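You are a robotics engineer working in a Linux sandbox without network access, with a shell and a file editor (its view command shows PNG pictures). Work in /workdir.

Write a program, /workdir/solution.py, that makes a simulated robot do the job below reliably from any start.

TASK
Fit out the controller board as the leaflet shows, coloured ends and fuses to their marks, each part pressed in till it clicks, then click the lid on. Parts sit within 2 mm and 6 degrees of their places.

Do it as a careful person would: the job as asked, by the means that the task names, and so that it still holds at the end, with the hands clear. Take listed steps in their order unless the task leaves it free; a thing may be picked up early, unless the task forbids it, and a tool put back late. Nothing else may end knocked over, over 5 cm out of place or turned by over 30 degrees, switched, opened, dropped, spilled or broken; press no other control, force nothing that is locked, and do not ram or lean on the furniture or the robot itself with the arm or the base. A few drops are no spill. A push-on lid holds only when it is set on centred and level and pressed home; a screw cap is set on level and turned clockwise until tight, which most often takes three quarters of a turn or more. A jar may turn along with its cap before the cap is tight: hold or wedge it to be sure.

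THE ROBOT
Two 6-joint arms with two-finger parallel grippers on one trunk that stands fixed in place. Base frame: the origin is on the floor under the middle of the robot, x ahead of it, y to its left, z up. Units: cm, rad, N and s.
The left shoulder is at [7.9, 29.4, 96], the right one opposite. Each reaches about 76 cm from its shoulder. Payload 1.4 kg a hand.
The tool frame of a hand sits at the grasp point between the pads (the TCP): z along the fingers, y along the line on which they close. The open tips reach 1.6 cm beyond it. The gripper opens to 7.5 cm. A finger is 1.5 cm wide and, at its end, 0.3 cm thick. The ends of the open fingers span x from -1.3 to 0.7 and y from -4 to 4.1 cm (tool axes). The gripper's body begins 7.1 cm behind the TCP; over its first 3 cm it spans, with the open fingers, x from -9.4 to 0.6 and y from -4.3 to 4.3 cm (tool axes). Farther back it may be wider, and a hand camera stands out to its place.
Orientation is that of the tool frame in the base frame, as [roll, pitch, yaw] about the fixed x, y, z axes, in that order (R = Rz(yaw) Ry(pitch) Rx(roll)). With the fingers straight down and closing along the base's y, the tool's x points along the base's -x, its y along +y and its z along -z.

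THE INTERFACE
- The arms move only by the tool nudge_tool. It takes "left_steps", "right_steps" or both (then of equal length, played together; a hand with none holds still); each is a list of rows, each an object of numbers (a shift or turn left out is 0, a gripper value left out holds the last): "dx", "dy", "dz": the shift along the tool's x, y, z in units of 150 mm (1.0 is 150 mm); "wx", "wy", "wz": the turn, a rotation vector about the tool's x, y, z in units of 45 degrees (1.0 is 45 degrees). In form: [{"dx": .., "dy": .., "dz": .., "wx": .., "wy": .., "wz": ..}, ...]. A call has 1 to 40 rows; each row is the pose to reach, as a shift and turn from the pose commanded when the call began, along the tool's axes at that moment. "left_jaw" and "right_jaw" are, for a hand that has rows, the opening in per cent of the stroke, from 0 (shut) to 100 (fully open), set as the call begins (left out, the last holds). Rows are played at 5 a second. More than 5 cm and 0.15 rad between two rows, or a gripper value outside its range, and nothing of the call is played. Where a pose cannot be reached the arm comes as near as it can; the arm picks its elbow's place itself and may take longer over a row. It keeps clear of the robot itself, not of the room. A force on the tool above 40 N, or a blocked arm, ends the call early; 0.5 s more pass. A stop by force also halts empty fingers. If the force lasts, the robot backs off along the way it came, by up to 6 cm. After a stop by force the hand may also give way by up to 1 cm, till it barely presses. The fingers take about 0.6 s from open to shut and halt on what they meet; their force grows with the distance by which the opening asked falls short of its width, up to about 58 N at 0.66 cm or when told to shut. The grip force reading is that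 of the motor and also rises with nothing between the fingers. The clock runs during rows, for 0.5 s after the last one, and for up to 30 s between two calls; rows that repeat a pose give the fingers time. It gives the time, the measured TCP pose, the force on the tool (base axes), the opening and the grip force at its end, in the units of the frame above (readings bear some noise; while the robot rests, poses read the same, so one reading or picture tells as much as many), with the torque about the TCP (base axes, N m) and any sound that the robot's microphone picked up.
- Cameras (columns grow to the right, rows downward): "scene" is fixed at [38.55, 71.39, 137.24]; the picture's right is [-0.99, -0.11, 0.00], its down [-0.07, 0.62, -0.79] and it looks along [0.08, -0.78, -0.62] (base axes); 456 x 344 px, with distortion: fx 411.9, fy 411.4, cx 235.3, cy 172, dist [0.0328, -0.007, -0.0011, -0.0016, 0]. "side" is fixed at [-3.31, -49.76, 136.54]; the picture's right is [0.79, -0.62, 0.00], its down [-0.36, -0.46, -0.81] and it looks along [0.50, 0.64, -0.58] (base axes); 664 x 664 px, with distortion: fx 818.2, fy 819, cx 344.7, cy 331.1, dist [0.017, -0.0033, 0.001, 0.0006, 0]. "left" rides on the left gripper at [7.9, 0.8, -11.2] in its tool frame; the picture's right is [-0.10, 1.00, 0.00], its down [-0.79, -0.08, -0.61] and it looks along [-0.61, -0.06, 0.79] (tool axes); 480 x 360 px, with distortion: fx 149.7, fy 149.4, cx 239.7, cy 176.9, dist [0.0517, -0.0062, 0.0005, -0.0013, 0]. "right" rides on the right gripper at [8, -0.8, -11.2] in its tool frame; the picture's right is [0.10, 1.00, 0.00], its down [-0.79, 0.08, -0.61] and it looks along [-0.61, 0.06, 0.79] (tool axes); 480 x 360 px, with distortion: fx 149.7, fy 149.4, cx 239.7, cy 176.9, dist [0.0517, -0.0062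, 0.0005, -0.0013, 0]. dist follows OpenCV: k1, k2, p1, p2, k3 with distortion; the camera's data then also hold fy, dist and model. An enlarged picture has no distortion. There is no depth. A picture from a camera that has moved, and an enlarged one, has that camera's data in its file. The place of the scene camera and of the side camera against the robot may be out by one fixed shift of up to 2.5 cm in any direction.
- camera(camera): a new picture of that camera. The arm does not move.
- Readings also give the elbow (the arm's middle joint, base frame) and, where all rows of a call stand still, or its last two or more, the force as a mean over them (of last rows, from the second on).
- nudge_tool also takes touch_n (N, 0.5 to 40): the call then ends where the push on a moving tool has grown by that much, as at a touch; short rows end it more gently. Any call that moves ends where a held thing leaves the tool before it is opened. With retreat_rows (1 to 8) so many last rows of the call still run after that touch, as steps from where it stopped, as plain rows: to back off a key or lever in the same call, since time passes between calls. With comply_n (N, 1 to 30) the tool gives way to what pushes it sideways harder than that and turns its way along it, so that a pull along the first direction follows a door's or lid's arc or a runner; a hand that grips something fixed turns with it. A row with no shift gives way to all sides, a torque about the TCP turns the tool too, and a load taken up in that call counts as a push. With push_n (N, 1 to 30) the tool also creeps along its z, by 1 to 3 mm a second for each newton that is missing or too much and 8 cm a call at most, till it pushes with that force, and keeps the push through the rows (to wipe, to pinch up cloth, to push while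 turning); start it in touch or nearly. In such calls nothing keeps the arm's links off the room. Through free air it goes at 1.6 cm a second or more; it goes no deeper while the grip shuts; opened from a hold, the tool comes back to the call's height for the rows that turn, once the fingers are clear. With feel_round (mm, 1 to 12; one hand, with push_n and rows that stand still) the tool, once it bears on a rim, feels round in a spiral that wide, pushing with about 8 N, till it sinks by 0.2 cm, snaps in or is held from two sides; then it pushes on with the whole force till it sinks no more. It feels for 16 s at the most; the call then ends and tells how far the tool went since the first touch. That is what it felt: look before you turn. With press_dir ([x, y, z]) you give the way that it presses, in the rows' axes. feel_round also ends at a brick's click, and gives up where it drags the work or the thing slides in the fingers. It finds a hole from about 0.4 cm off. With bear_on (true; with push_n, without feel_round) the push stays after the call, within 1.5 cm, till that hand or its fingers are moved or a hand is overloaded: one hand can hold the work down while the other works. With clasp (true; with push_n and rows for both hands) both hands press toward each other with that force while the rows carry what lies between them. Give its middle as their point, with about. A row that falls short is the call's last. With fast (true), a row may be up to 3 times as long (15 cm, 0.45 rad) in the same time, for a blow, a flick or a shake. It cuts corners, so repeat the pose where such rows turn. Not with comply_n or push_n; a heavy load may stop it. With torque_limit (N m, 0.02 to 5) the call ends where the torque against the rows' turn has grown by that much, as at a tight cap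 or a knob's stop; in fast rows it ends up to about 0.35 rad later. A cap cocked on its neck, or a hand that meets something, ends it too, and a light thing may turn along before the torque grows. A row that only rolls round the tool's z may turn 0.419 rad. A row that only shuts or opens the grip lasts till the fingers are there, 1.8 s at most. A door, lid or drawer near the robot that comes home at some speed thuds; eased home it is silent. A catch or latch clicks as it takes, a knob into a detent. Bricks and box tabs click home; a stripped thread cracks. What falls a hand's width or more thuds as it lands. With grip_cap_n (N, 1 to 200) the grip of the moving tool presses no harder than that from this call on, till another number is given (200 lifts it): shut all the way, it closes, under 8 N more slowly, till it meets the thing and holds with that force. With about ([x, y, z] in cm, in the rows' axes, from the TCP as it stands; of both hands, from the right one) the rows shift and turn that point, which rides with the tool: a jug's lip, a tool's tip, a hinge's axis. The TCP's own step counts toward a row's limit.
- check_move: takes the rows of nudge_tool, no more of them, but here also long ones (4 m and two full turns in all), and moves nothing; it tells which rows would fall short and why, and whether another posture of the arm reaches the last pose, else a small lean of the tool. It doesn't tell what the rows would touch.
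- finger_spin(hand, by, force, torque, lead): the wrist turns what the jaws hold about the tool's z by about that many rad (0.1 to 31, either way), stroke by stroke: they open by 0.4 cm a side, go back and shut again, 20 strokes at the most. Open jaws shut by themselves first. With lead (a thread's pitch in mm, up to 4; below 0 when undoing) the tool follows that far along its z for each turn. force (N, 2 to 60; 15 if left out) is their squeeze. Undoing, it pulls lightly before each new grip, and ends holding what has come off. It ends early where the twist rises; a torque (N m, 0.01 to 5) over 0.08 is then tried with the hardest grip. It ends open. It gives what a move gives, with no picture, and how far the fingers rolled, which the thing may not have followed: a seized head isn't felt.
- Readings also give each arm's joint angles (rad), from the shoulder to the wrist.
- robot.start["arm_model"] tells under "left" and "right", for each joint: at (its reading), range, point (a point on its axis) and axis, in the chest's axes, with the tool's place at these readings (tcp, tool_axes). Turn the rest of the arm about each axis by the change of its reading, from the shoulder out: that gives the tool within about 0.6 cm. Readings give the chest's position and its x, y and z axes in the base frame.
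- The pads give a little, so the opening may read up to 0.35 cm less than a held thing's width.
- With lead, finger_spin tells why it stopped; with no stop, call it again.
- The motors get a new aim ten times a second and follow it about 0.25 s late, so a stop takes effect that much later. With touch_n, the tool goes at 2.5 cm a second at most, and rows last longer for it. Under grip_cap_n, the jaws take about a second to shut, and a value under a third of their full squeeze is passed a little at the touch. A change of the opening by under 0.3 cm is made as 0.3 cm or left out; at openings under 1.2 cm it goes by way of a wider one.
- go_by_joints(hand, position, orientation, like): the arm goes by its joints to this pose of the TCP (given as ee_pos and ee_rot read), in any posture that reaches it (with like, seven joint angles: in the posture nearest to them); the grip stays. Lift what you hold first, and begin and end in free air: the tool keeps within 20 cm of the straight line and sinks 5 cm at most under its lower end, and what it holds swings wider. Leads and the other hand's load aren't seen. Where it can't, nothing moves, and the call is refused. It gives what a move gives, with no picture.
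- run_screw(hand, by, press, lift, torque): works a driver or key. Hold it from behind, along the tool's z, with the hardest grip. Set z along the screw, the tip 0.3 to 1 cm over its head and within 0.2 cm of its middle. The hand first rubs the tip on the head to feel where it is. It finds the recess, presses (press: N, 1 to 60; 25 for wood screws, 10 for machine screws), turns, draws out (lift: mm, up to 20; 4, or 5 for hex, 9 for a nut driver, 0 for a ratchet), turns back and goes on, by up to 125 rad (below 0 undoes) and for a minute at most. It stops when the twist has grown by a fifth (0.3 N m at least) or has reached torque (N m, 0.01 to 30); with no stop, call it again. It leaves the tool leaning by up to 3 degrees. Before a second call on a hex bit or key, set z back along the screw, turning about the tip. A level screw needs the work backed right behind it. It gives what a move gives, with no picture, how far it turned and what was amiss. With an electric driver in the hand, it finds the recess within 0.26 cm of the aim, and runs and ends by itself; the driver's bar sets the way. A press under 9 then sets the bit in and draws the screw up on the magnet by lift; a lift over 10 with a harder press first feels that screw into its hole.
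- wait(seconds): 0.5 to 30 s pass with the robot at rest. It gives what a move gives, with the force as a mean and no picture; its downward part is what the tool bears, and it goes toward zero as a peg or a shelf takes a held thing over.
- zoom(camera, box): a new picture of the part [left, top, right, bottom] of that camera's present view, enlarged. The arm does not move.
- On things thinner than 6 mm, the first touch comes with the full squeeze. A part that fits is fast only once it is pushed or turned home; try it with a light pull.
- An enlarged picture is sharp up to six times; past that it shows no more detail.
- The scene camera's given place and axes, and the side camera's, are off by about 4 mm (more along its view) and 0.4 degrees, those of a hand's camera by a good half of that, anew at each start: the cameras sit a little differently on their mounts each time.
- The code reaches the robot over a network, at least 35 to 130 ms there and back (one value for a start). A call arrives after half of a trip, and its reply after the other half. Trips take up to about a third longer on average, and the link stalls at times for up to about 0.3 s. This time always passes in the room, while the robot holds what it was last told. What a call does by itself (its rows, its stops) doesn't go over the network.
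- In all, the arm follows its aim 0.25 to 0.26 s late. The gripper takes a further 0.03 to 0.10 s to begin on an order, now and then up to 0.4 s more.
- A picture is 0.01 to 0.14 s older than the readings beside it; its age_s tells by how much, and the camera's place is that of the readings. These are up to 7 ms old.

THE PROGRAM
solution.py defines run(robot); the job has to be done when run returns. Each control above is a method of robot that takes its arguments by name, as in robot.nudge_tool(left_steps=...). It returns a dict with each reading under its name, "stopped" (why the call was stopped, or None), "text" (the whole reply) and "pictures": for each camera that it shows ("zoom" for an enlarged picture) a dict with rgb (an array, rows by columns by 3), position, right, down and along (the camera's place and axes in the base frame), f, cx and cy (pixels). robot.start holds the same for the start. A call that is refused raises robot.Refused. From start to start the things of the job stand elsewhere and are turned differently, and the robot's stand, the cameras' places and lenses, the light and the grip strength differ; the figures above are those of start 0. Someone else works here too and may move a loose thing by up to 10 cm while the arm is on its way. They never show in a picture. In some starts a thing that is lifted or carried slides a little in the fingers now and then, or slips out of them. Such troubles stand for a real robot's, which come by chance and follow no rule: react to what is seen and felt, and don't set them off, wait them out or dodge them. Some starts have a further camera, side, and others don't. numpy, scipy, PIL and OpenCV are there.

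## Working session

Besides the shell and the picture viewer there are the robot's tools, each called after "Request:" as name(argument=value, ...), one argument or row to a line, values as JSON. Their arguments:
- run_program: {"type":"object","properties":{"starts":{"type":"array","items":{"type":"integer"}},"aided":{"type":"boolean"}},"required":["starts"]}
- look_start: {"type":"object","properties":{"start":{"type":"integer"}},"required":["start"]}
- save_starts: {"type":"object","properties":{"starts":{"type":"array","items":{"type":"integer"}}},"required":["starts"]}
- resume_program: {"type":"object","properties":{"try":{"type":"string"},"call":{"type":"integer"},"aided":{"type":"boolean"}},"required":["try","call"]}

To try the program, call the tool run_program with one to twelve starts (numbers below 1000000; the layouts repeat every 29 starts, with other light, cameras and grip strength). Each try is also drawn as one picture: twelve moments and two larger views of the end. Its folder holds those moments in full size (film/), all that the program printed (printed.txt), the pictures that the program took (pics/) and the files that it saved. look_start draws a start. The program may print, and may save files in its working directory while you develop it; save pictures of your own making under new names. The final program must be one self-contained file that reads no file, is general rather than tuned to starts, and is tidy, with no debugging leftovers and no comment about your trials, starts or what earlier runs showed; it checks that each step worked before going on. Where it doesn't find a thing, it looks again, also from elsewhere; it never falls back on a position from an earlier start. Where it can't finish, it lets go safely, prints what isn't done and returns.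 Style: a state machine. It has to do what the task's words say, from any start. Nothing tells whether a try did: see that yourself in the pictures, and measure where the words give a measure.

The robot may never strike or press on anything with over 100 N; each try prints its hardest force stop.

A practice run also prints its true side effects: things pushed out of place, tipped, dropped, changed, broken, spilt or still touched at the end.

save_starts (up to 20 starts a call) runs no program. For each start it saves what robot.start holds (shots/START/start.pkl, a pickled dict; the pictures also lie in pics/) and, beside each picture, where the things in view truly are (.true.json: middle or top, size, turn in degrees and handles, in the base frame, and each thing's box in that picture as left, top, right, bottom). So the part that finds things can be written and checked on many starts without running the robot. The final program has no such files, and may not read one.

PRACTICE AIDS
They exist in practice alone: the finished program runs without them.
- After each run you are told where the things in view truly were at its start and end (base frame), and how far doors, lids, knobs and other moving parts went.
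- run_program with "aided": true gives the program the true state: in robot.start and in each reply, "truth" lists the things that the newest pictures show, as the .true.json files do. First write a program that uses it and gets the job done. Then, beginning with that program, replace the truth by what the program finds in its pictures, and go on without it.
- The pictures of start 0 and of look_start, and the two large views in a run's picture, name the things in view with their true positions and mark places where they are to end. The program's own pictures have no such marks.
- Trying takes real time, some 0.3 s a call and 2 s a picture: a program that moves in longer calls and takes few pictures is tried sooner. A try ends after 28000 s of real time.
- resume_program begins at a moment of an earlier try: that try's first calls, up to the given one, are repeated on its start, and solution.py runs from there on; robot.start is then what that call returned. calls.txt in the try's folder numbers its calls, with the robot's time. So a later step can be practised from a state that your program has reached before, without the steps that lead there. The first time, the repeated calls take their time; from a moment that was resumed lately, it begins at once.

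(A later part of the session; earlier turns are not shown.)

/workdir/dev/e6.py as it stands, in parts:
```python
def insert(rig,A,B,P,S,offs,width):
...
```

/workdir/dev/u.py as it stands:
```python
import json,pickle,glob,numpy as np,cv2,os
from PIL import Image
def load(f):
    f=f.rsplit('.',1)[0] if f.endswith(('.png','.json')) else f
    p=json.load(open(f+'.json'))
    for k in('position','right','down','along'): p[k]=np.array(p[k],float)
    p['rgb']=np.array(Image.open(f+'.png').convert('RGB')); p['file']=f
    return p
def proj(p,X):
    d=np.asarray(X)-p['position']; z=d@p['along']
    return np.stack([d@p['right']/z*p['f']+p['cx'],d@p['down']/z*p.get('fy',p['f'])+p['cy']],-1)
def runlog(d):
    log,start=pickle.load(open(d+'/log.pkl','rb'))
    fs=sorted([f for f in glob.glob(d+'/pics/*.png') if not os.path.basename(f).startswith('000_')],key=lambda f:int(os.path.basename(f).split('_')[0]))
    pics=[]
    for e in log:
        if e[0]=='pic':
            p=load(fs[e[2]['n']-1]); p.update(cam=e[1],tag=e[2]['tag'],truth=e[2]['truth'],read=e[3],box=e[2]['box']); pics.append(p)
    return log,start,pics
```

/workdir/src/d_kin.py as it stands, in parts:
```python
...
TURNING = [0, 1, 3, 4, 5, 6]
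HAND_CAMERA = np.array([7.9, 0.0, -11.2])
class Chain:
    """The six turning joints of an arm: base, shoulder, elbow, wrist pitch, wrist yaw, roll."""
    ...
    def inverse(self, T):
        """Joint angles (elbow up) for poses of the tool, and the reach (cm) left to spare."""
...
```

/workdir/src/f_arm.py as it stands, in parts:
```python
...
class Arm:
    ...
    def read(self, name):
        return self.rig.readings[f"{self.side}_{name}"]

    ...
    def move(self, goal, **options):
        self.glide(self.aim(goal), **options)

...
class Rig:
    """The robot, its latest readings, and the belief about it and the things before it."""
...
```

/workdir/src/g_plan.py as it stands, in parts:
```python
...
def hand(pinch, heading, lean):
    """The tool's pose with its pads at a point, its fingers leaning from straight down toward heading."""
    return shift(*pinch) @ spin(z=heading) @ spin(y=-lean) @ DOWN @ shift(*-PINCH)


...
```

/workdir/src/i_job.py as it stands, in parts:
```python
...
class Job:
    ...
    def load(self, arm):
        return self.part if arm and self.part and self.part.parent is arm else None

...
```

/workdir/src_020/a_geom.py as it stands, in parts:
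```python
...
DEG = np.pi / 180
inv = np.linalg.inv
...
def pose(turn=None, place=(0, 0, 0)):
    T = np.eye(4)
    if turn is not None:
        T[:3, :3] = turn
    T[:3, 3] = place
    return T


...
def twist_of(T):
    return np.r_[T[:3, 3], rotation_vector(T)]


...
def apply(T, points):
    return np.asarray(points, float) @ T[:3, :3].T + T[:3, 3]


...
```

```bash
cd /workdir && sed -n 394p runs/025_start142/trace.txt; python3 v/t23.py runs/025_start142 536 541 2>&1 | tail -30; cat v/t23.py; ls runs/025_start142 runs/025_start142/film; cat src/g_plan.py
```

```text
    ! 538 left hand out of reach, approached as far as the arm can: row 8 (row 8: the arm would meet the robot's body; short by 0.9 cm and 0.052 rad) / stops so far: 1, the hardest at 64 N / stopped in row 9 (l
536 960.6 move 29 cmd [40.959 10.346 89.665] read-cmd [-0.059  0.094  0.145] [0.35 0.22 0.43] [0.888 0.972 0.726 1.094 1.782 0.461]
537 963.4 move 15 cmd [22.792 21.481 91.601] read-cmd [-0.232  3.259  2.079] [5.55 7.79 5.22] [ 0.314 -0.49   2.353  0.99   1.56  -0.068]
539 966.9 move 6 cmd [22.393 24.708 96.668] read-cmd [ 0.117 -0.158 -0.198] [-0.7   0.01 -0.02] [ 0.309 -0.483  2.239  1.105  1.541 -0.073]
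540 973.6 move 30 cmd [22.393 24.708 96.668] read-cmd [-0.073 -0.158 -0.188] [-0.5   0.8  -0.51] [ 0.312 -0.476  2.234  1.117  1.539 -0.077]
import sys; sys.path.insert(0,'/workdir/dev')
from lib import *
np.set_printoptions(precision=3)
U=np.r_[15.0,15,15,np.full(3,np.pi/4)]
def rd(r,s): return pose(Rotation.from_euler('xyz',r[s+'_ee_rot']).as_matrix(),r[s+'_ee_pos'])
d=sys.argv[1]; a,b=int(sys.argv[2]),int(sys.argv[3])
start,calls=pickle.load(open(d+'/rec.pkl','rb'))
cmd={s:rd(start,s) for s in('left','right')}
tm={int(l.split()[0]):l.split()[1] for l in open(d+'/calls.txt') if l[0].isdigit()}
for i,(n,k,r) in enumerate(calls):
    if n=='nudge_tool':
        s='left' if 'left_steps' in k else 'right'; rows=k[s+'_steps']
        T=cmd[s]@twisted(np.array([rows[-1][x] for x in("dx","dy","dz","wx","wy","wz")])*U); cmd[s]=rd(r,s) if r['stopped'] else T
        if a<=i<b: print(i,tm.get(i+1),'move',len(rows),'cmd',T[:3,3],'read-cmd',rd(r,s)[:3,3]-T[:3,3],(rotation_vector(rd(r,s)@inv(T))/DEG).round(2),np.array(r[s+'_joint angles'])[TURNING])
    elif n=='zoom' and a<=i<b:
        s=k['camera']; P=picture_pose(r['pictures']['zoom'])@inv(inv(rd(start,s))@picture_pose(start['pictures'][s])); T=cmd[s]
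        print(i,tm.get(i+1),'   zoom',' '*28,'read-cmd',P[:3,3]-T[:3,3],(rotation_vector(P@inv(T))/DEG).round(2),r['pictures']['zoom'].get('age_s'))
runs/025_start142:
calls.txt
film
film.png
obs.pkl
pics
printed.txt
rec.pkl
solution.py
trace.txt

runs/025_start142/film:
00_0s.png
01_54s.png
02_82s.png
03_117s.png
04_184s.png
05_264s.png
06_333s.png
07_464s.png
08_643s.png
09_839s.png
10_933s.png
11_1061s.png
# ----------------------------------------------------------------------------- planning

DOWN = pose(np.diag([-1.0, 1.0, -1.0]))
PAD = 0.75
BARRED = 100.0
DETOUR = 2.5
LINE_OF_SIGHT = [(0.5 + 7.4 * u, 0, 1.8 - 13.0 * u, -1.3) for u in np.linspace(0.2, 0.7, 7)]
HAND_BALLS = np.array([(x, y, -7.6, 0.5) for x in (-8.9, -4.4, 0.1) for y in (-3.8, 0, 3.8)]
                      + [(8.8, 0, -12.2, 2.7), (-4.4, 0, -16.6, 5.0), (-4.4, 0, -24.0, 5.5)] + LINE_OF_SIGHT)
FINGER_POINTS = np.array([(-0.8, 0.2, 1.6), (0.7, 0.2, 1.6), (-1.3, 0.5, 0.4), (0.7, 0.5, 0.4), (-2.5, 0.75, -1.3),
                          (-0.8, 0.75, -1.3), (0.8, 0.75, -1.3), (-4.0, 1.2, -2.6), (0.9, 1.2, -2.6), (-6.5, 2.0, -4.8)])


def hand(pinch, heading, lean):
    """The tool's pose with its pads at a point, its fingers leaning from straight down toward heading."""
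    return shift(*pinch) @ spin(z=heading) @ spin(y=-lean) @ DOWN @ shift(*-PINCH)


class Grasp:
    """A way to hold a part: the tool's pose in the part's axes, and the width between the pads."""

    def __init__(self, heading, lean, middle, floor, width, cost):
        self.heading, self.lean, self.width = heading, lean, width
        self.tool = hand((0, middle, floor + PAD * (abs(np.sin(lean)) + np.cos(lean))), heading, lean)
        self.cost = cost + ((lean - 12 * DEG) / (22 * DEG)) ** 2


class Kind:
    """A sort of part.  Its holds, across x and across y, give the y of the pads' middle,
    the lowest that they may reach, the width there and a cost.  mouth and seat are the heights
    of its foot as it enters its socket and when it is home; it enters if it is off by less than play."""

    def __init__(self, name, shape, holds, mouth, seat, two_way=False, upright=None, play=0.15):
        self.name, self.shape, self.seat, self.depth, self.play = name, shape, seat, mouth - seat, play
        self.stands, self.upright = not upright, upright or shape
        self.turns = [np.eye(4), spin(z=np.pi)] if two_way else [np.eye(4)]
        self.grasps = [Grasp(heading * DEG, lean * DEG, *holds[heading % 180 == 0])
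                       for heading in (0, 90, 180, 270) for lean in range(-25, 51, 5)]
        (x0, y0), (x1, y1) = shape.low[:2], shape.high[:2]
        ends = [(x0, y0, 0), (x1, y0, 0), (x1, y1, 0), (x0, y1, 0)]
        self.rim = np.concatenate([np.linspace(a, b, int(norm(np.subtract(a, b)) / 1.5) + 1, endpoint=False)
                                   for a, b in zip(ends, ends[1:] + ends[:1])])


DRIVER = Kind("motor driver", driver_shape(), [(0.25, 1.3, 1.0, 0), (0, 0.95, 1.94, 1.5)], 1.72, 1.17)
FUSES = {paint: Kind(f"{paint} fuse", Shape(fuse_solids(paint), 3), [(0, 0.95, 1.8, 3), (0, 0.95, 0.43, 0)], 1.79, 1.14,
                     True, Shape(fuse_solids(paint) + holder_solids(), 4)) for paint in FUSE_SOCKETS}
TERMINAL = Kind("terminal block", terminal_shape(), [(-0.05, 1.15, 1.98, 0), (0, 1.15, 1.32, 0)], 1.88, 1.03)
RELAY = Kind("relay", relay_shape(), [(0, 1.1, 1.73, 0), (0, 1.1, 2.23, 0)], 1.71, 1.17, True)
RADIO = Kind("radio module", radio_shape(), [(0.15, 1.18, 1.69, 0), (0.4, 1.18, 2.3, 0.5)], 1.72, 1.14)
LID = Kind("lid", lid_shape(), [(0, 4.65, 4.9, 0), (0, 4.65, 4.9, 0)], 1.55, 0.7, True, play=0.3)
LEAFLET = [[(DRIVER, socket) for socket in DRIVER_SOCKETS],
           [(FUSES[paint], socket) for paint, socket in FUSE_SOCKETS.items()],
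           [(TERMINAL, socket) for socket in TERMINAL_SOCKETS],
           [(RELAY, RELAY_SOCKET), (RADIO, RADIO_SOCKET)],
           [(LID, (0.0, 0.0))]]


class Slot:
    """A place on the board, and the part that has clicked into it."""

    def __init__(self, kind, socket):
        self.kind, self.part = kind, None
        self.seats = [shift(*socket, kind.seat) @ turn for turn in kind.turns]
        self.distrust = np.zeros((len(self.seats), 1, len(kind.grasps)))


class Aim:
    """Where to set a part in.  A picture misjudges it most along the line of sight,
    so each miss is taken as news of where on that line the socket lies."""

    def __init__(self, kind):
        self.kind, self.misses, self.aside = kind, 0, np.zeros(2)
        self.errors = kind.play * np.linspace(-5, 5, 101)
        self.odds = 1 / (1 + (self.errors / kind.play / 1.5) ** 2)

    def miss(self, sight, tried, left):
        """The part did not enter at the places tried, and came to rest with that way left to go."""
        places, play = np.outer(self.errors, sight / norm(sight)), self.kind.play
        nearest = norm(places[:, None, :2] - tried, axis=-1).min(1)
        self.odds *= 1 - 0.85 * np.exp(-(nearest / play) ** 4)
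        by_height = 0.03 + np.exp(-((left - self.kind.depth - places[:, 2]) / 0.24) ** 2)
        self.aside = places[(self.odds * by_height).argmax(), :2]
        self.misses += 1


class Transfer:
    """One carry of a part to a goal in the axes of its ground: into a slot, or else onto the tray."""

    def __init__(self, cost, part, arm, grasp, ground, goal, slot=None):
        self.cost, self.part, self.arm, self.grasp = cost, part, arm, grasp
        self.ground, self.goal, self.slot = ground, goal, slot

    def shun(self, cost):
        """Make it dearer to fill the slot with the hand turned this way."""
        ways = np.array([[[(seat @ grasp.tool)[:3, 1] for grasp in self.part.kind.grasps]] for seat in self.slot.seats])
        self.slot.distrust += cost * (ways @ (self.goal @ self.grasp.tool)[:3, 1] > 0.9)


def box_gap(points, thing):
    """How far points lie outside the box around a thing."""
    local = apply(inv(thing.pose), points)
    beyond = np.maximum(thing.shape.low - local, local - thing.shape.high)
    return norm(np.maximum(beyond, 0), axis=-1) + np.minimum(beyond.max(-1), 0)


def shortfall(room, ample, least):
    """A cost that is 0 with ample room, grows as it shrinks, and bars less than the least."""
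    part = np.maximum((ample - room) / (ample - least), 0)
    return 4 * part ** 2 + BARRED * (part > 1)


class Planner:
    """Weighs the arms' ways to hold and carry a part, for reach and for room around the hand."""

    def __init__(self, rig, board, tray):
        self.rig, self.board, self.tray = rig, board, tray
        self.fumbles = collections.Counter()

    def gaps(self, points, part):
        """The distance from points to the table and to all things on it but the part."""
        gaps = [box_gap(points, thing) for thing in self.rig.known(part, self.board, self.tray)]
        return np.min([points[..., 2] - self.tray.pose[2, 3] - TRAY_FLOOR + 0.1, *gaps], 0)

    def hand_room(self, tools, openings, part):
        """The room around the fingers and around the rest of the hand, which also keeps
        above whatever may stand to the left and right of the work."""
        fingers = FINGER_POINTS + np.broadcast_to(openings, len(tools))[:, None, None] * np.array([0, 0.5, 0])
        local = np.concatenate([fingers, fingers * (1, -1, 1), np.tile(HAND_BALLS[:, :3], (len(tools), 1, 1))], 1)
        points = local @ tools[:, :3, :3].transpose(0, 2, 1) + tools[:, None, :3, 3]
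        gaps, count = self.gaps(points, part), 2 * len(FINGER_POINTS)
        work = np.r_[self.board.corners(), self.tray.corners()]
        balls = points[:, count:]
        aside = np.maximum(work[:, 1].min() - balls[..., 1], balls[..., 1] - work[:, 1].max())
        outside = np.maximum(3.0 - aside, balls[..., 2] - work[:, 2].min() - 7.0)
        radii = HAND_BALLS[:, 3]
        return gaps[:, :count].min(1), np.minimum(gaps[:, count:] - radii, outside - radii.clip(-0.3)).min(1)

    def costs(self, part, places, grasps):
        """The cost of holding a part, per place, arm and grasp."""
        tools = np.array(places)[:, None] @ np.array([grasp.tool for grasp in grasps])
        slack = [np.minimum(arm.slack(tools), arm.slack(shift(z=4.0) @ tools) + 0.3) for arm in self.rig.arms]
        cost = shortfall(np.stack(slack, 1), 3.5, 1.0) + np.array([grasp.cost for grasp in grasps]) / 2
        place, grasp = np.nonzero((cost < BARRED).any(1))
        if len(place):
            openings = np.array([g.width + 1.0 for g in grasps])
            fingers, rest = self.hand_room(tools[place, grasp], openings[grasp], part)
            cost[place, :, grasp] += (shortfall(fingers, 0.4, 0.0) + shortfall(rest, 2.0, 0.3))[:, None]
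        return cost

    def picks(self, part):
        """The cost of taking a part, per arm and grasp; a held part leaves no choice."""
        grasps = part.kind.grasps
        if part.parent not in self.rig.arms:
            fumbles = [[self.fumbles[part, arm, grasp.heading] for grasp in grasps] for arm in self.rig.arms]
            return self.costs(part, [part.pose], grasps)[0] + np.power(fumbles, 3) / 2
        costs = np.full((2, len(grasps)), BARRED)
        costs[self.rig.arms.index(part.parent), np.argmin([norm(rotation_vector(part.local @ g.tool)) for g in grasps])] = 0
        return costs

    def fits(self, slot, part):
        """The cost of filling a slot, per seat, arm and grasp; a low camera judges depth badly."""
        grazing = np.array([max(grasp.lean / DEG - 25, 0) / 8 for grasp in slot.kind.grasps])
        return self.costs(part, [self.board.pose @ seat for seat in slot.seats], slot.kind.grasps) + grazing ** 2 + slot.distrust

    def spots(self, part):
        """Poses on the tray where a part may be stood, and what their tightness costs."""
        half = self.tray.shape.high[:2] - 0.4
        step = 1.0 if part.kind is LID else 2.0
        spots = np.array([flat_pose(x, y, TRAY_FLOOR, yaw * DEG) for x in np.arange(-14, 14.1, step)
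                          for y in np.arange(-11, 11.1, step) for yaw in range(0, 360 // len(part.kind.turns), 30)])
        rims = part.kind.rim @ spots[:, :3, :3].transpose(0, 2, 1) + spots[:, None, :3, 3]
        room = (half - abs(rims[..., :2])).min((1, 2))
        for thing in self.rig.known(part, self.tray):
            room = np.minimum(room, box_gap(apply(self.tray.pose, rims + (0, 0, 0.3)), thing).min(1))
        cost = shortfall(room, 1.8, 0.6) / 2
        return spots[room > 0.6], cost[room > 0.6]

    def transfer(self, part, costs, ground, goals, slot=None):
        goal, arm, grasp = np.unravel_index(costs.argmin(), costs.shape)
        return Transfer(costs.min(), part, self.rig.arms[arm], part.kind.grasps[grasp], ground, goals[goal], slot)

    def plan(self, parts, slots):
        """The next carry toward filling the slots, far ones first, by way of the tray where that is easier."""
        options = []
        picks, fits = [(part, self.picks(part)) for part in parts], [(slot, self.fits(slot, parts[0])) for slot in slots]
        for (part, pick), (slot, fit) in itertools.product(picks, fits):
            if part.kind is slot.kind:
                direct = self.transfer(part, pick + fit, self.board, slot.seats, slot)
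                at_best = min(direct.cost, pick.min() + fit.min() + DETOUR)
                options.append((at_best - pick.min() / 2 - (self.board.pose @ direct.goal)[0, 3], at_best, direct))
        for _, at_best, best in sorted(options, key=lambda option: option[0]):
            if best.part.kind.stands and at_best < min(best.cost, BARRED):
                best = min(filter(None, (best, self.detour(best.part, best.slot))), key=lambda transfer: transfer.cost)
            if best.cost < BARRED:
                return best
        return None

    def detour(self, part, slot):
        """A carry to a spot on the tray; given a slot, to the one from which it is best filled."""
        spots, onward = self.spots(part)
        if not len(spots):
            return None
        stands = self.costs(part, self.tray.pose @ spots, part.kind.grasps)
        if slot:
            onward = onward + (stands + self.fits(slot, part).min(0)).min((1, 2)) + DETOUR
        best = self.transfer(part, self.picks(part) + stands + onward[:, None, None], self.tray, spots)
        return best if best.cost < BARRED else None
```

```bash
cd /workdir && cat > /tmp/a.py <<'E'
import sys; sys.path.insert(0,'/workdir/dev')
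from lib import *
start,calls=pickle.load(open('runs/025_start142/rec.pkl','rb'))
for i in (536,537,538,539,540,541,542,543):
    n,k,r=calls[i]
    print(i,n,[x for x in k]); print(r['text'][:1500]); print()
E
python3 /tmp/a.py
```

```text
536 nudge_tool ['right_steps']
time: 960.6
left_ee_pos: [25.37, 32.96, 97.41]
left_ee_rot: [-3.128, -0.124, -3.14]
left_wrist_force: [-0.6, 1.4, 0.9]
left_mean force: [-0.07, 0.27, -0.3]
left_torque: [-0.04, 0.01, 0.01]
left_grip_width: 2.88
left_gripper_force: 0.0
left_joint angles: [-0.122, -0.009, 0.0, 1.888, 1.388, 1.571, -0.12]
left_elbow: [7.7, 30.18, 122.41]
right_ee_pos: [40.9, 10.44, 89.81]
right_ee_rot: [-3.115, 0.405, -2.747]
right_wrist_force: [1.5, 0.9, 1.0]
right_mean force: [-1.47, -2.74, -1.0]
right_torque: [0.09, 0.0, 0.01]
right_grip_width: 4.97
right_gripper_force: 32.1
right_joint angles: [0.888, 0.972, 0.0, 0.726, 1.094, 1.782, 0.461]
right_elbow: [20.99, -11.51, 110.89]
right joints allow a turn about the tool's z of: [1.571, -2.618]
chest position: [-0.0, -0.01, 96.0]
chest axes: [[1.0, 0.0, 0.0], [0.0, 1.0, 0.0], [0.0, 0.0, 1.0]]

537 nudge_tool ['left_steps', 'left_jaw']
time: 963.4
left_ee_pos: [22.56, 24.74, 93.68]
left_ee_rot: [3.131, 0.288, 2.756]
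left_wrist_force: [5.5, -1.9, 8.7]
left_torque: [0.66, 1.68, 0.05]
left_grip_width: 7.46
left_gripper_force: 0.0
left_joint angles: [0.314, -0.49, 0.0, 2.353, 0.99, 1.56, -0.068]
left_elbow: [-3.88, 33.19, 119.31]
left hand out of reach, approached as far as the arm can: row 8 (row 8: the arm would meet the robot's body; short by 0.9 cm and 0.052 rad)
right_ee_pos: [40.9, 10.43, 89.78]
right_ee_rot: [-3.115, 0.405, -2.745]
right_wrist_force: [-0.8, -0.6, 0.2]
right_torque: [0.0, -0.04, 0.0]
right_grip_width: 4.97
right_gripper_force: 32.3
right_joint angles: [0.888, 0.972, 0.0, 0.726, 1.094, 1.782, 0.461]
right_elbow: [20.99, -11.51, 110.89]
left joints allow a turn about the tool's z of: [2.094, -2.094]
chest position: [-0.0, -0.01, 96.0]
chest axes: [[1.0, 0.0, 0.0], [0.0, 1.0, 0.0], [0.0, 0.0, 1.0]]
stops so far: 1, the hardest at 64 N
stopped in row 9 (left hand): the force on the tool passed its limit at 64 N (the readings are from after the stop); the commanded pose is now the measured one

538 wait ['seconds']
time: 965.1
left_ee_pos: [22.54, 24.66, 93.62]
left_ee_rot: [3.138, 0.283, 2.754]
left_wrist_force: [2.3, -1.2, 5.3]
left_mean force: [2.02, -1.05, 5.92]
left_torque: [0.36, 0.83, 0.0]
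left_grip_width: 7.46
left_gripper_force: 0.0
left_joint angles: [0.314, -0.483, 0.0, 2.353, 0.991, 1.555, -0.07]
left_elbow: [-3.79, 33.21, 119.4]
right_ee_pos: [40.9, 10.42, 89.77]
right_ee_rot: [-3.115, 0.405, -2.745]
right_wrist_force: [1.0, -0.4, 0.1]
right_mean force: [0.09, -0.18, -0.53]
right_torque: [0.01, -0.03, 0.01]
right_grip_width: 4.97
right_gripper_force: 32.2
right_joint angles: [0.888, 0.972, 0.0, 0.726, 1.096, 1.782, 0.461]
right_elbow: [20.99, -11.51, 110.89]
chest position: [-0.0, -0.01, 96.0]
chest axes: [[1.0, 0.0, 0.0], [0.0, 1.0, 0.0], [0.0, 0.0, 1.0]]
stops so far: 1, the hardest at 64 N

539 nudge_tool ['left_steps']
time: 966.9
left_ee_pos: [22.51, 24.55, 96.47]
left_ee_rot: [-3.133, 0.283, 2.757]
left_wrist_force: [-1.5, -0.5, -3.7]
left_torque: [0.0, -0.05, 0.06]
left_grip_width: 7.46
left_gripper_force: 0.0
left_joint angles: [0.309, -0.483, 0.0, 2.239, 1.105, 1.541, -0.073]
left_elbow: [-3.8, 33.1, 119.39]
right_ee_pos: [40.89, 10.42, 89.76]
right_ee_rot: [-3.113, 0.405, -2.746]
right_wrist_force: [-0.1, -0.5, -0.8]
right_torque: [0.03, 0.0, -0.05]
right_grip_width: 4.97
right_gripper_force: 33.0
right_joint angles: [0.888, 0.972, 0.0, 0.726, 1.096, 1.782, 0.461]
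right_elbow: [20.99, -11.51, 110.89]
left joints allow a turn about the tool's z of: [2.094, -2.269]
chest position: [-0.0, -0.01, 96.0]
chest axes: [[1.0, 0.0, 0.0], [0.0, 1.0, 0.0], [0.0, 0.0, 1.0]]
stops so far: 1, the hardest at 64 N

540 nudge_tool ['left_steps']
time: 973.6
left_ee_pos: [22.32, 24.55, 96.48]
left_ee_rot: [-3.131, 0.269, 2.749]
left_wrist_force: [-1.1, 0.9, -1.7]
left_mean force: [-1.17, 0.48, -0.66]
left_torque: [-0.01, 0.02, -0.03]
left_grip_width: 7.46
left_gripper_force: 0.2
left_joint angles: [0.312, -0.476, 0.0, 2.234, 1.117, 1.539, -0.077]
left_elbow: [-3.6, 33.1, 119.5]
right_ee_pos: [40.9, 10.41, 89.71]
right_ee_rot: [-3.113, 0.403, -2.746]
right_wrist_force: [-1.0, -0.3, -0.8]
right_mean force: [-0.47, -0.97, -1.31]
right_torque: [0.02, -0.01, 0.01]
right_grip_width: 4.97
right_gripper_force: 33.0
right_joint angles: [0.888, 0.972, 0.0, 0.726, 1.096, 1.782, 0.461]
right_elbow: [20.99, -11.51, 110.89]
left joints allow a turn about the tool's z of: [2.094, -2.269]
chest position: [-0.0, -0.01, 96.0]
chest axes: [[1.0, 0.0, 0.0], [0.0, 1.0, 0.0], [0.0, 0.0, 1.0]]
stops so far: 1, the hardest at 64 N

541 nudge_tool ['left_steps']
time: 976.6
left_ee_pos: [25.51, 33.03, 97.38]
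left_ee_rot: [-3.121, -0.119, 3.141]
left_wrist_force: [-1.2, -1.0, 0.4]
left_mean force: [-2.38, -0.73, -1.19]
left_torque: [-0.02, -0.03, 0.06]
left_grip_width: 7.46
left_gripper_force: 0.1
left_joint angles: [-0.131, -0.009, 0.0, 1.887, 1.384, 1.566, -0.129]
left_elbow: [7.8, 30.19, 122.39]
right_ee_pos: [40.9, 10.41, 89.7]
right_ee_rot: [-3.113, 0.403, -2.746]
right_wrist_force: [-1.4, -1.1, -1.2]
right_mean force: [-0.51, -0.62, -0.96]
right_torque: [-0.01, -0.02, -0.02]
right_grip_width: 4.97
right_gripper_force: 32.4
right_joint angles: [0.888, 0.972, 0.0, 0.728, 1.096, 1.782, 0.461]
right_elbow: [20.99, -11.51, 110.89]
left joints allow a turn about the tool's z of: [1.92, -2.269]
chest position: [-0.0, -0.01, 96.0]
chest axes: [[1.0, 0.0, 0.0], [0.0, 1.0, 0.0], [0.0, 0.0, 1.0]]
stops so far: 1, the hardest at 64 N

542 nudge_tool ['right_steps']
time: 978.7
left_ee_pos: [25.51, 33.03, 97.38]
left_ee_rot: [-3.121, -0.119, 3.141]
left_wrist_force: [-2.2, -1.5, 0.1]
left_mean force: [-1.04, -0.81, 0.21]
left_torque: [0.02, -0.05, 0.07]
left_grip_width: 7.46
left_gripper_force: 0.0
left_joint angles: [-0.131, -0.009, 0.0, 1.887, 1.384, 1.566, -0.129]
left_elbow: [7.8, 30.19, 122.39]
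right_ee_pos: [40.9, 10.37, 89.79]
right_ee_rot: [-3.121, 0.403, -2.742]
right_wrist_force: [8.0, 9.8, -0.2]
right_mean force: [6.39, 8.79, -0.17]
right_torque: [-0.08, 0.06, -0.05]
right_grip_width: 4.97
right_gripper_force: 32.4
right_joint angles: [0.885, 0.963, 0.0, 0.742, 1.086, 1.773, 0.454]
right_elbow: [21.0, -11.71, 111.09]
right joints allow a turn about the tool's z of: [1.571, -2.618]
chest position: [-0.0, -0.01, 96.0]
chest axes: [[1.0, 0.0, 0.0], [0.0, 1.0, 0.0], [0.0, 0.0, 1.0]]
stops so far: 1, the hardest at 64 N

543 nudge_tool ['left_steps', 'left_jaw']
time: 981.2
left_ee_pos: [22.73, 24.76, 93.78]
left_ee_rot: [3.131, 0.304, 2.756]
left_wrist_force: [7.3, -1.7, 11.3]
left_torque: [0.8, 2.03, 0.04]
left_grip_width: 7.46
left_gripper_force: 0.0
left_joint angles: [0.311, -0.501, 0.0, 2.356, 0.983, 1.559, -0.072]
left_elbow: [-4.22, 33.3, 119.11]
left hand out of reach, approached as far as the arm can: row 8 (row 8: the arm would meet the robot's body; short by 0.8 cm and 0.052 rad)
right_ee_pos: [40.88, 10.36, 89.73]
right_ee_rot: [-3.121, 0.403, -2.742]
right_wrist_force: [0.6, 1.8, -1.1]
right_torque: [-0.03, -0.02, -0.04]
right_grip_width: 4.97
right_gripper_force: 32.6
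right_joint angles: [0.885, 0.963, 0.0, 0.742, 1.086, 1.773, 0.454]
right_elbow: [21.0, -11.71, 111.09]
left joints allow a turn about the tool's z of: [2.094, -2.269]
chest position: [-0.0, -0.01, 96.0]
chest axes: [[1.0, 0.0, 0.0], [0.0, 1.0, 0.0], [0.0, 0.0, 1.0]]
stops so far: 2, the hardest at 64 N
stopped in row 9 (left hand): the force on the tool passed its limit at 62 N (the readings are from after the stop); the commanded pose is now the measured one
```

View /workdir/runs/025_start142/film/10_933s.png

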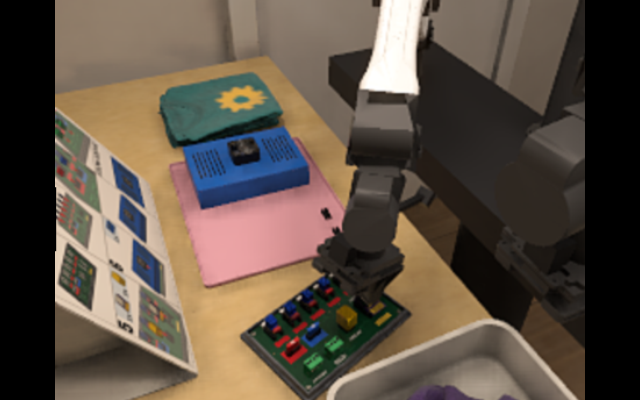

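```bash
cd /workdir && grep -l "meet the robot" runs/*/trace.txt | head -30; cat > /tmp/a.py <<'E'
import sys,glob; sys.path.insert(0,'/workdir/dev')
from lib import *
np.set_printoptions(precision=2,suppress=True,linewidth=200)
def rd(r,s): return pose(Rotation.from_euler('xyz',r[s+'_ee_rot']).as_matrix(),r[s+'_ee_pos'])
import re
for d in sorted(glob.glob('runs/0*')):
    try:
        if 'meet the' not in open(d+'/trace.txt').read(): continue
        start,calls=pickle.load(open(d+'/rec.pkl','rb'))
    except Exception as e: continue
    for i,(n,k,r) in enumerate(calls):
        if n=='nudge_tool' and 'meet the' in r['text']:
            s='left' if 'left_steps' in k else 'right'
            try: ch=Chain(start,s)
            except Exception: continue
            T=rd(r,s)
            print(d[5:],i,s,'tcp',T[:3,3],'cam',apply(T,HAND_CAMERA)-ch.base,'wrist',apply(T,ch.wrist)-ch.base,'q',np.array(r[s+'_joint angles'])[TURNING],bool(r['stopped']),re.findall(r'can: (.*)',r['text'])[0][:130], len(k[s+'_steps']))
print(ch.base, ch.points, ch.range, ch.wrist)
E
python3 /tmp/a.py
```

```text
runs/013_start11/trace.txt
runs/013_start9/trace.txt
runs/015_start38/trace.txt
runs/024_start125/trace.txt
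runs/024_start128/trace.txt
runs/025_start142/trace.txt
013_start11 618 left tcp [21.67 28.88 83.  ] cam [15.97 -9.23  2.14] wrist [15.31  2.95  7.78] q [-0.19 -0.28  2.69  0.72  1.59  1.43] False row 28 (row 28: the arm would meet the robot's body; short by 1.5 cm and 0.14 rad) 40
013_start11 621 left tcp [15.37 39.38 89.57] cam [7.05 1.83 8.85] wrist [ 8.9  14.02 14.2 ] q [-1.   -0.38  2.47  1.02  1.49  0.38] False row 23 (row 23: the arm would meet the robot's body; short by 0.5 cm and 0.035 rad) 40
013_start11 622 left tcp [15.29 39.33 89.6 ] cam [6.76 1.87 8.89] wrist [ 8.84 14.03 14.22] q [-1.01 -0.38  2.47  1.03  1.49  0.36] False row 1 (row 1: the arm would meet the robot's body; short by 1.7 cm and 0.14 rad) 31
013_start11 626 left tcp [15.98 38.34 89.89] cam [6.89 1.61 9.5 ] wrist [ 9.74 13.85 14.26] q [-0.96 -0.35  2.45  1.06  1.46  0.34] False row 8 (row 8: the arm would meet the robot's body; short by 0.6 cm and 0.07 rad) 18
013_start11 628 left tcp [15.94 38.35 89.92] cam [6.72 1.64 9.51] wrist [ 9.69 13.84 14.3 ] q [-0.96 -0.36  2.45  1.06  1.45  0.33] False row 3 (row 3: the arm would meet the robot's body; short by 1.3 cm and 0.035 rad) 20
013_start9 161 right tcp [29.24 12.35 78.24] cam [12.35 41.07 -5.44] wrist [22.32 42.36  3.5 ] q [1.09 0.93 1.26 0.78 1.83 0.94] False row 6 (row 6: the arm would meet the robot's body; short by 0.4 cm and 0.0 rad) 19
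013_start9 163 right tcp [29.24 12.35 78.24] cam [12.36 41.04 -5.44] wrist [22.33 42.34  3.5 ] q [1.09 0.93 1.26 0.78 1.83 0.94] False row 3 (row 3: the arm would meet the robot's body; short by 0.4 cm and 0.0 rad) 19
013_start9 165 right tcp [29.24 12.35 78.24] cam [12.36 41.04 -5.44] wrist [22.33 42.34  3.5 ] q [1.09 0.93 1.26 0.78 1.83 0.94] False row 2 (row 2: the arm would meet the robot's body; short by 0.3 cm and 0.0 rad) 19
013_start9 167 right tcp [29.24 12.35 78.24] cam [12.36 41.04 -5.44] wrist [22.33 42.34  3.5 ] q [1.09 0.93 1.26 0.78 1.83 0.94] False row 2 (row 2: the arm would meet the robot's body; short by 0.3 cm and 0.0 rad) 19
013_start9 169 right tcp [29.24 12.35 78.24] cam [12.36 41.04 -5.44] wrist [22.33 42.34  3.5 ] q [1.09 0.93 1.26 0.78 1.83 0.94] False row 3 (row 3: the arm would meet the robot's body; short by 0.4 cm and 0.0 rad) 19
013_start9 171 right tcp [29.24 12.35 78.24] cam [12.36 41.04 -5.44] wrist [22.33 42.34  3.5 ] q [1.09 0.93 1.26 0.78 1.83 0.94] False row 2 (row 2: the arm would meet the robot's body; short by 0.3 cm and 0.0 rad) 19
013_start9 173 right tcp [29.24 12.35 78.24] cam [12.36 41.04 -5.44] wrist [22.33 42.34  3.5 ] q [1.09 0.93 1.26 0.78 1.83 0.94] False row 2 (row 2: the arm would meet the robot's body; short by 0.4 cm and 0.0 rad) 19
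013_start9 175 right tcp [29.25 12.35 78.24] cam [12.37 41.04 -5.44] wrist [22.34 42.34  3.5 ] q [1.09 0.93 1.26 0.78 1.83 0.94] False row 2 (row 2: the arm would meet the robot's body; short by 0.4 cm and 0.0 rad) 19
013_start9 177 right tcp [29.48 12.24 78.17] cam [12.6  41.01 -5.49] wrist [22.58 42.3   3.43] q [1.08 0.93 1.25 0.79 1.83 0.94] False row 4 (row 4: the arm would meet the robot's body; short by 0.4 cm and 0.0 rad) 19
013_start9 179 right tcp [29.51 12.21 78.09] cam [12.68 41.   -5.51] wrist [22.7  42.35  3.36] q [1.08 0.94 1.24 0.8  1.83 0.93] False row 5 (row 5: the arm would meet the robot's body; short by 0.5 cm and 0.0 rad) 19
013_start9 211 right tcp [29.35 12.34 78.21] cam [12.47 41.2  -5.44] wrist [22.48 42.24  3.47] q [1.08 0.92 1.26 0.78 1.83 0.95] False row 5 (row 5: the arm would meet the robot's body; short by 0.4 cm and 0.0 rad) 19
013_start9 243 right tcp [29.49 12.25 78.18] cam [12.57 41.15 -5.52] wrist [22.56 42.1   3.44] q [1.08 0.92 1.27 0.77 1.83 0.96] False row 4 (row 4: the arm would meet the robot's body; short by 0.3 cm and 0.0 rad) 19
013_start9 275 right tcp [29.29 12.39 78.2 ] cam [12.38 41.17 -5.5 ] wrist [22.37 42.09  3.46] q [1.08 0.92 1.28 0.76 1.82 0.96] False row 6 (row 6: the arm would meet the robot's body; short by 0.5 cm and 0.0 rad) 19
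013_start9 307 right tcp [29.48 12.57 78.2 ] cam [12.43 41.39 -5.69] wrist [22.28 42.2   3.44] q [1.09 0.91 1.28 0.74 1.84 0.97] False row 2 (row 2: the arm would meet the robot's body; short by 0.3 cm and 0.0 rad) 5
015_start38 386 left tcp [19.43 29.65 94.99] cam [ 3.09  2.22 11.69] wrist [13.09 -0.4  20.28] q [ 0.03 -0.65  2.37  1.15  1.52 -0.21] False row 8 (row 8: the arm would meet the robot's body; short by 1.7 cm and 0.087 rad) 18
024_start125 439 left tcp [19.44 29.38 95.16] cam [ 3.12  1.77 11.98] wrist [13.24 -0.75 20.46] q [ 0.05 -0.64  2.36  1.16  1.53 -0.18] False row 8 (row 8: the arm would meet the robot's body; short by 1.9 cm and 0.087 rad) 18
024_start128 460 left tcp [21.8  27.99 94.51] cam [ 5.3   0.22 11.13] wrist [15.33 -2.04 19.79] q [ 0.13 -0.55  2.35  1.06  1.55 -0.08] False row 6 (row 6: the arm would meet the robot's body; short by 1.5 cm and 0.087 rad) 14
025_start142 537 left tcp [22.56 24.74 93.68] cam [ 6.55 -1.31 10.26] wrist [16.02 -5.23 18.96] q [ 0.31 -0.49  2.35  0.99  1.56 -0.07] True row 8 (row 8: the arm would meet the robot's body; short by 0.9 cm and 0.052 rad) 15
025_start142 543 left tcp [22.73 24.76 93.78] cam [ 6.59 -1.24 10.19] wrist [15.94 -5.11 19.05] q [ 0.31 -0.5   2.36  0.98  1.56 -0.07] True row 8 (row 8: the arm would meet the robot's body; short by 0.8 cm and 0.052 rad) 15
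025_start142 549 left tcp [22.68 24.63 93.58] cam [ 6.69 -1.31 10.13] wrist [16.08 -5.36 18.86] q [ 0.32 -0.49  2.36  0.98  1.56 -0.07] True row 8 (row 8: the arm would meet the robot's body; short by 0.8 cm and 0.052 rad) 15
025_start142 555 left tcp [22.59 24.78 93.63] cam [ 6.6  -1.29 10.25] wrist [16.09 -5.24 18.91] q [ 0.31 -0.48  2.35  0.99  1.56 -0.07] True row 8 (row 8: the arm would meet the robot's body; short by 0.8 cm and 0.052 rad) 15
025_start142 561 left tcp [22.66 24.72 93.87] cam [ 6.52 -1.26 10.27] wrist [15.84 -5.17 19.14] q [ 0.32 -0.5   2.36  0.98  1.56 -0.07] True row 8 (row 8: the arm would meet the robot's body; short by 0.8 cm and 0.052 rad) 15
[ 6.   29.99 91.91] [[  6.    29.99  91.91]
 [  7.68  28.91  96.  ]
 [ 14.85  24.3  120.99]
 [ 36.04  10.67 119.95]
 [ 39.33   8.56 112.52]
 [ 35.97  10.69 109.02]] [[-2.58  3.02]
 [-1.54  2.06]
 [ 0.03  3.05]
 [-1.54  1.54]
 [ 0.03  3.11]
 [-2.06  2.06]] [ -4.4   -0.01 -16.63]
```

```bash
cd /workdir && cat mk.sh && cat > dev/bodymap.py <<'E'


def run(robot):
    import pickle
    rig = Rig(robot)
    rng = np.random.default_rng(0)
    out = []
    units = np.r_[15.0, 15.0, 15.0, np.full(3, np.pi / 4)]
    L, R = rig.arms
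    R.move(hand(R.chain.base + (19, -14, 4), 0, 0))
    arm = L
    arm.move(hand((42, 20, 92), 0, 0))
    while len(out) < 1300:
        p = rng.uniform((17, -15, 76), (38, 48, 102))
        way = p - arm.chain.base
        T = hand(p, np.arctan2(way[1], way[0]) + rng.uniform(-2, 2) * rng.random(), rng.uniform(-25, 50) * DEG)
        q, spare = arm.chain.inverse(T)
        if spare < 2 or np.minimum(q - arm.chain.range[:, 0], arm.chain.range[:, 1] - q).min() < 0.05:
            continue
        cam = apply(T, HAND_CAMERA) - arm.chain.base
        wr = apply(T, arm.chain.wrist) - arm.chain.base
        if min(cam[0], wr[0] - 5) > 18 or cam[0] < 0:
            continue
        row = dict(zip(("dx", "dy", "dz", "wx", "wy", "wz"), map(float, twist_of(inv(arm.command) @ T) / units)))
        try:
            text = robot.check_move(left_steps=[row])["text"]
        except robot.Refused as e:
            text = "REFUSED " + str(e)
        out.append((T, text))
    pickle.dump((robot.start, out), open("bodymap.pkl", "wb"))
    for T, text in out[:6]:
        print(text[:300])
E
./mk.sh bodymap
```

```text
#!/bin/bash
# usage: mk.sh [dev files...]
cd /workdir; cat src/*.py > solution.py; for f in "$@"; do cat dev/$f.py >> solution.py; done; python3 -B -c "import solution"
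```

Request:
run_program(
  starts=[142],
  aided=true,
)

```text
start 142: the program ran to its end; ended at 182 s after 1302 calls; force stops 0; side effects: none; picture: runs/026_start142/film.png
truly, at the start (base frame, cm): controller board middle [41.6, 11.0, 75.0], turned -161.0 degrees; motor driver middle [51.5, -5.7, 75.6], turned -93.0 degrees; motor driver middle [51.3, -10.7, 75.6], turned -93.0 degrees; motor driver middle [51.0, -15.7, 75.6], turned -93.0 degrees; motor driver middle [46.7, -5.5, 75.6], turned -93.0 degrees; motor driver middle [46.5, -10.5, 75.6], turned -93.0 degrees; red blade fuse middle [32.5, -4.8, 75.4], turned -93.0 degrees; blue blade fuse middle [32.3, -9.8, 75.4], turned -93.0 degrees; terminal block middle [41.4, -5.2, 75.4], turned -93.0 degrees; terminal block middle [41.2, -10.2, 75.4], turned -93.0 degrees; plug-in relay middle [45.5, -15.4, 75.8], turned -93.0 degrees; radio module middle [35.4, -14.9, 75.3], turned -93.0 degrees; fan lid middle [40.9, -26.2, 77.5], turned -3.0 degrees; antistatic tray middle [41.4, -17.9, 74.6], turned -93.0 degrees; purple t-shirt middle [35.8, 35.9, 77.9], its own corners (two of the hem, then the upper outer ends) [[39.0, 40.0, 74.5], [36.5, 35.1, 74.5], [24.6, 34.8, 74.5], [31.9, 38.4, 74.5]], the middle of its top edge [33.4, 36.7, 81.3], 16% lying open; folded teal t-shirt middle [39.1, -48.5, 77.1], turned -89.0 degrees
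truly, at the end (base frame, cm): controller board middle [41.6, 11.0, 75.0], turned -161.0 degrees; motor driver middle [51.5, -5.7, 75.6], turned -93.0 degrees; motor driver middle [51.3, -10.7, 75.6], turned -93.0 degrees; motor driver middle [51.0, -15.7, 75.6], turned -93.0 degrees; motor driver middle [46.7, -5.5, 75.6], turned -93.0 degrees; motor driver middle [46.5, -10.5, 75.6], turned -93.0 degrees; red blade fuse middle [32.5, -4.8, 75.4], turned -93.0 degrees; blue blade fuse middle [32.3, -9.8, 75.4], turned -93.0 degrees; terminal block middle [41.4, -5.2, 75.4], turned -93.0 degrees; terminal block middle [41.2, -10.2, 75.4], turned -93.0 degrees; plug-in relay middle [45.5, -15.4, 75.8], turned -93.0 degrees; radio module middle [35.4, -14.9, 75.3], turned -93.0 degrees; fan lid middle [40.9, -26.2, 77.5], turned -3.0 degrees; purple t-shirt middle [35.8, 35.9, 77.9], its own corners (two of the hem, then the upper outer ends) [[39.0, 40.0, 74.5], [36.5, 35.1, 74.5], [24.6, 34.8, 74.5], [31.9, 38.4, 74.5]], the middle of its top edge [33.4, 36.7, 81.3], 16% lying open; folded teal t-shirt middle [39.1, -48.5, 77.1], turned -89.0 degrees; laundry basket middle [35.8, 37.0, 77.5], turned -90.0 degrees
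left hand would fall short: row 1 (row 1: the arm would meet the robot's body; short by 0.4 cm and 0.035 rad; no clear posture reaches the last pose from here; it does with the tool turned by [0.052, 0.227, -0.105] rad about the base axes)
every row is in reach
every row is in reach
every row is in reach
every row is in reach
every row is in reach
```

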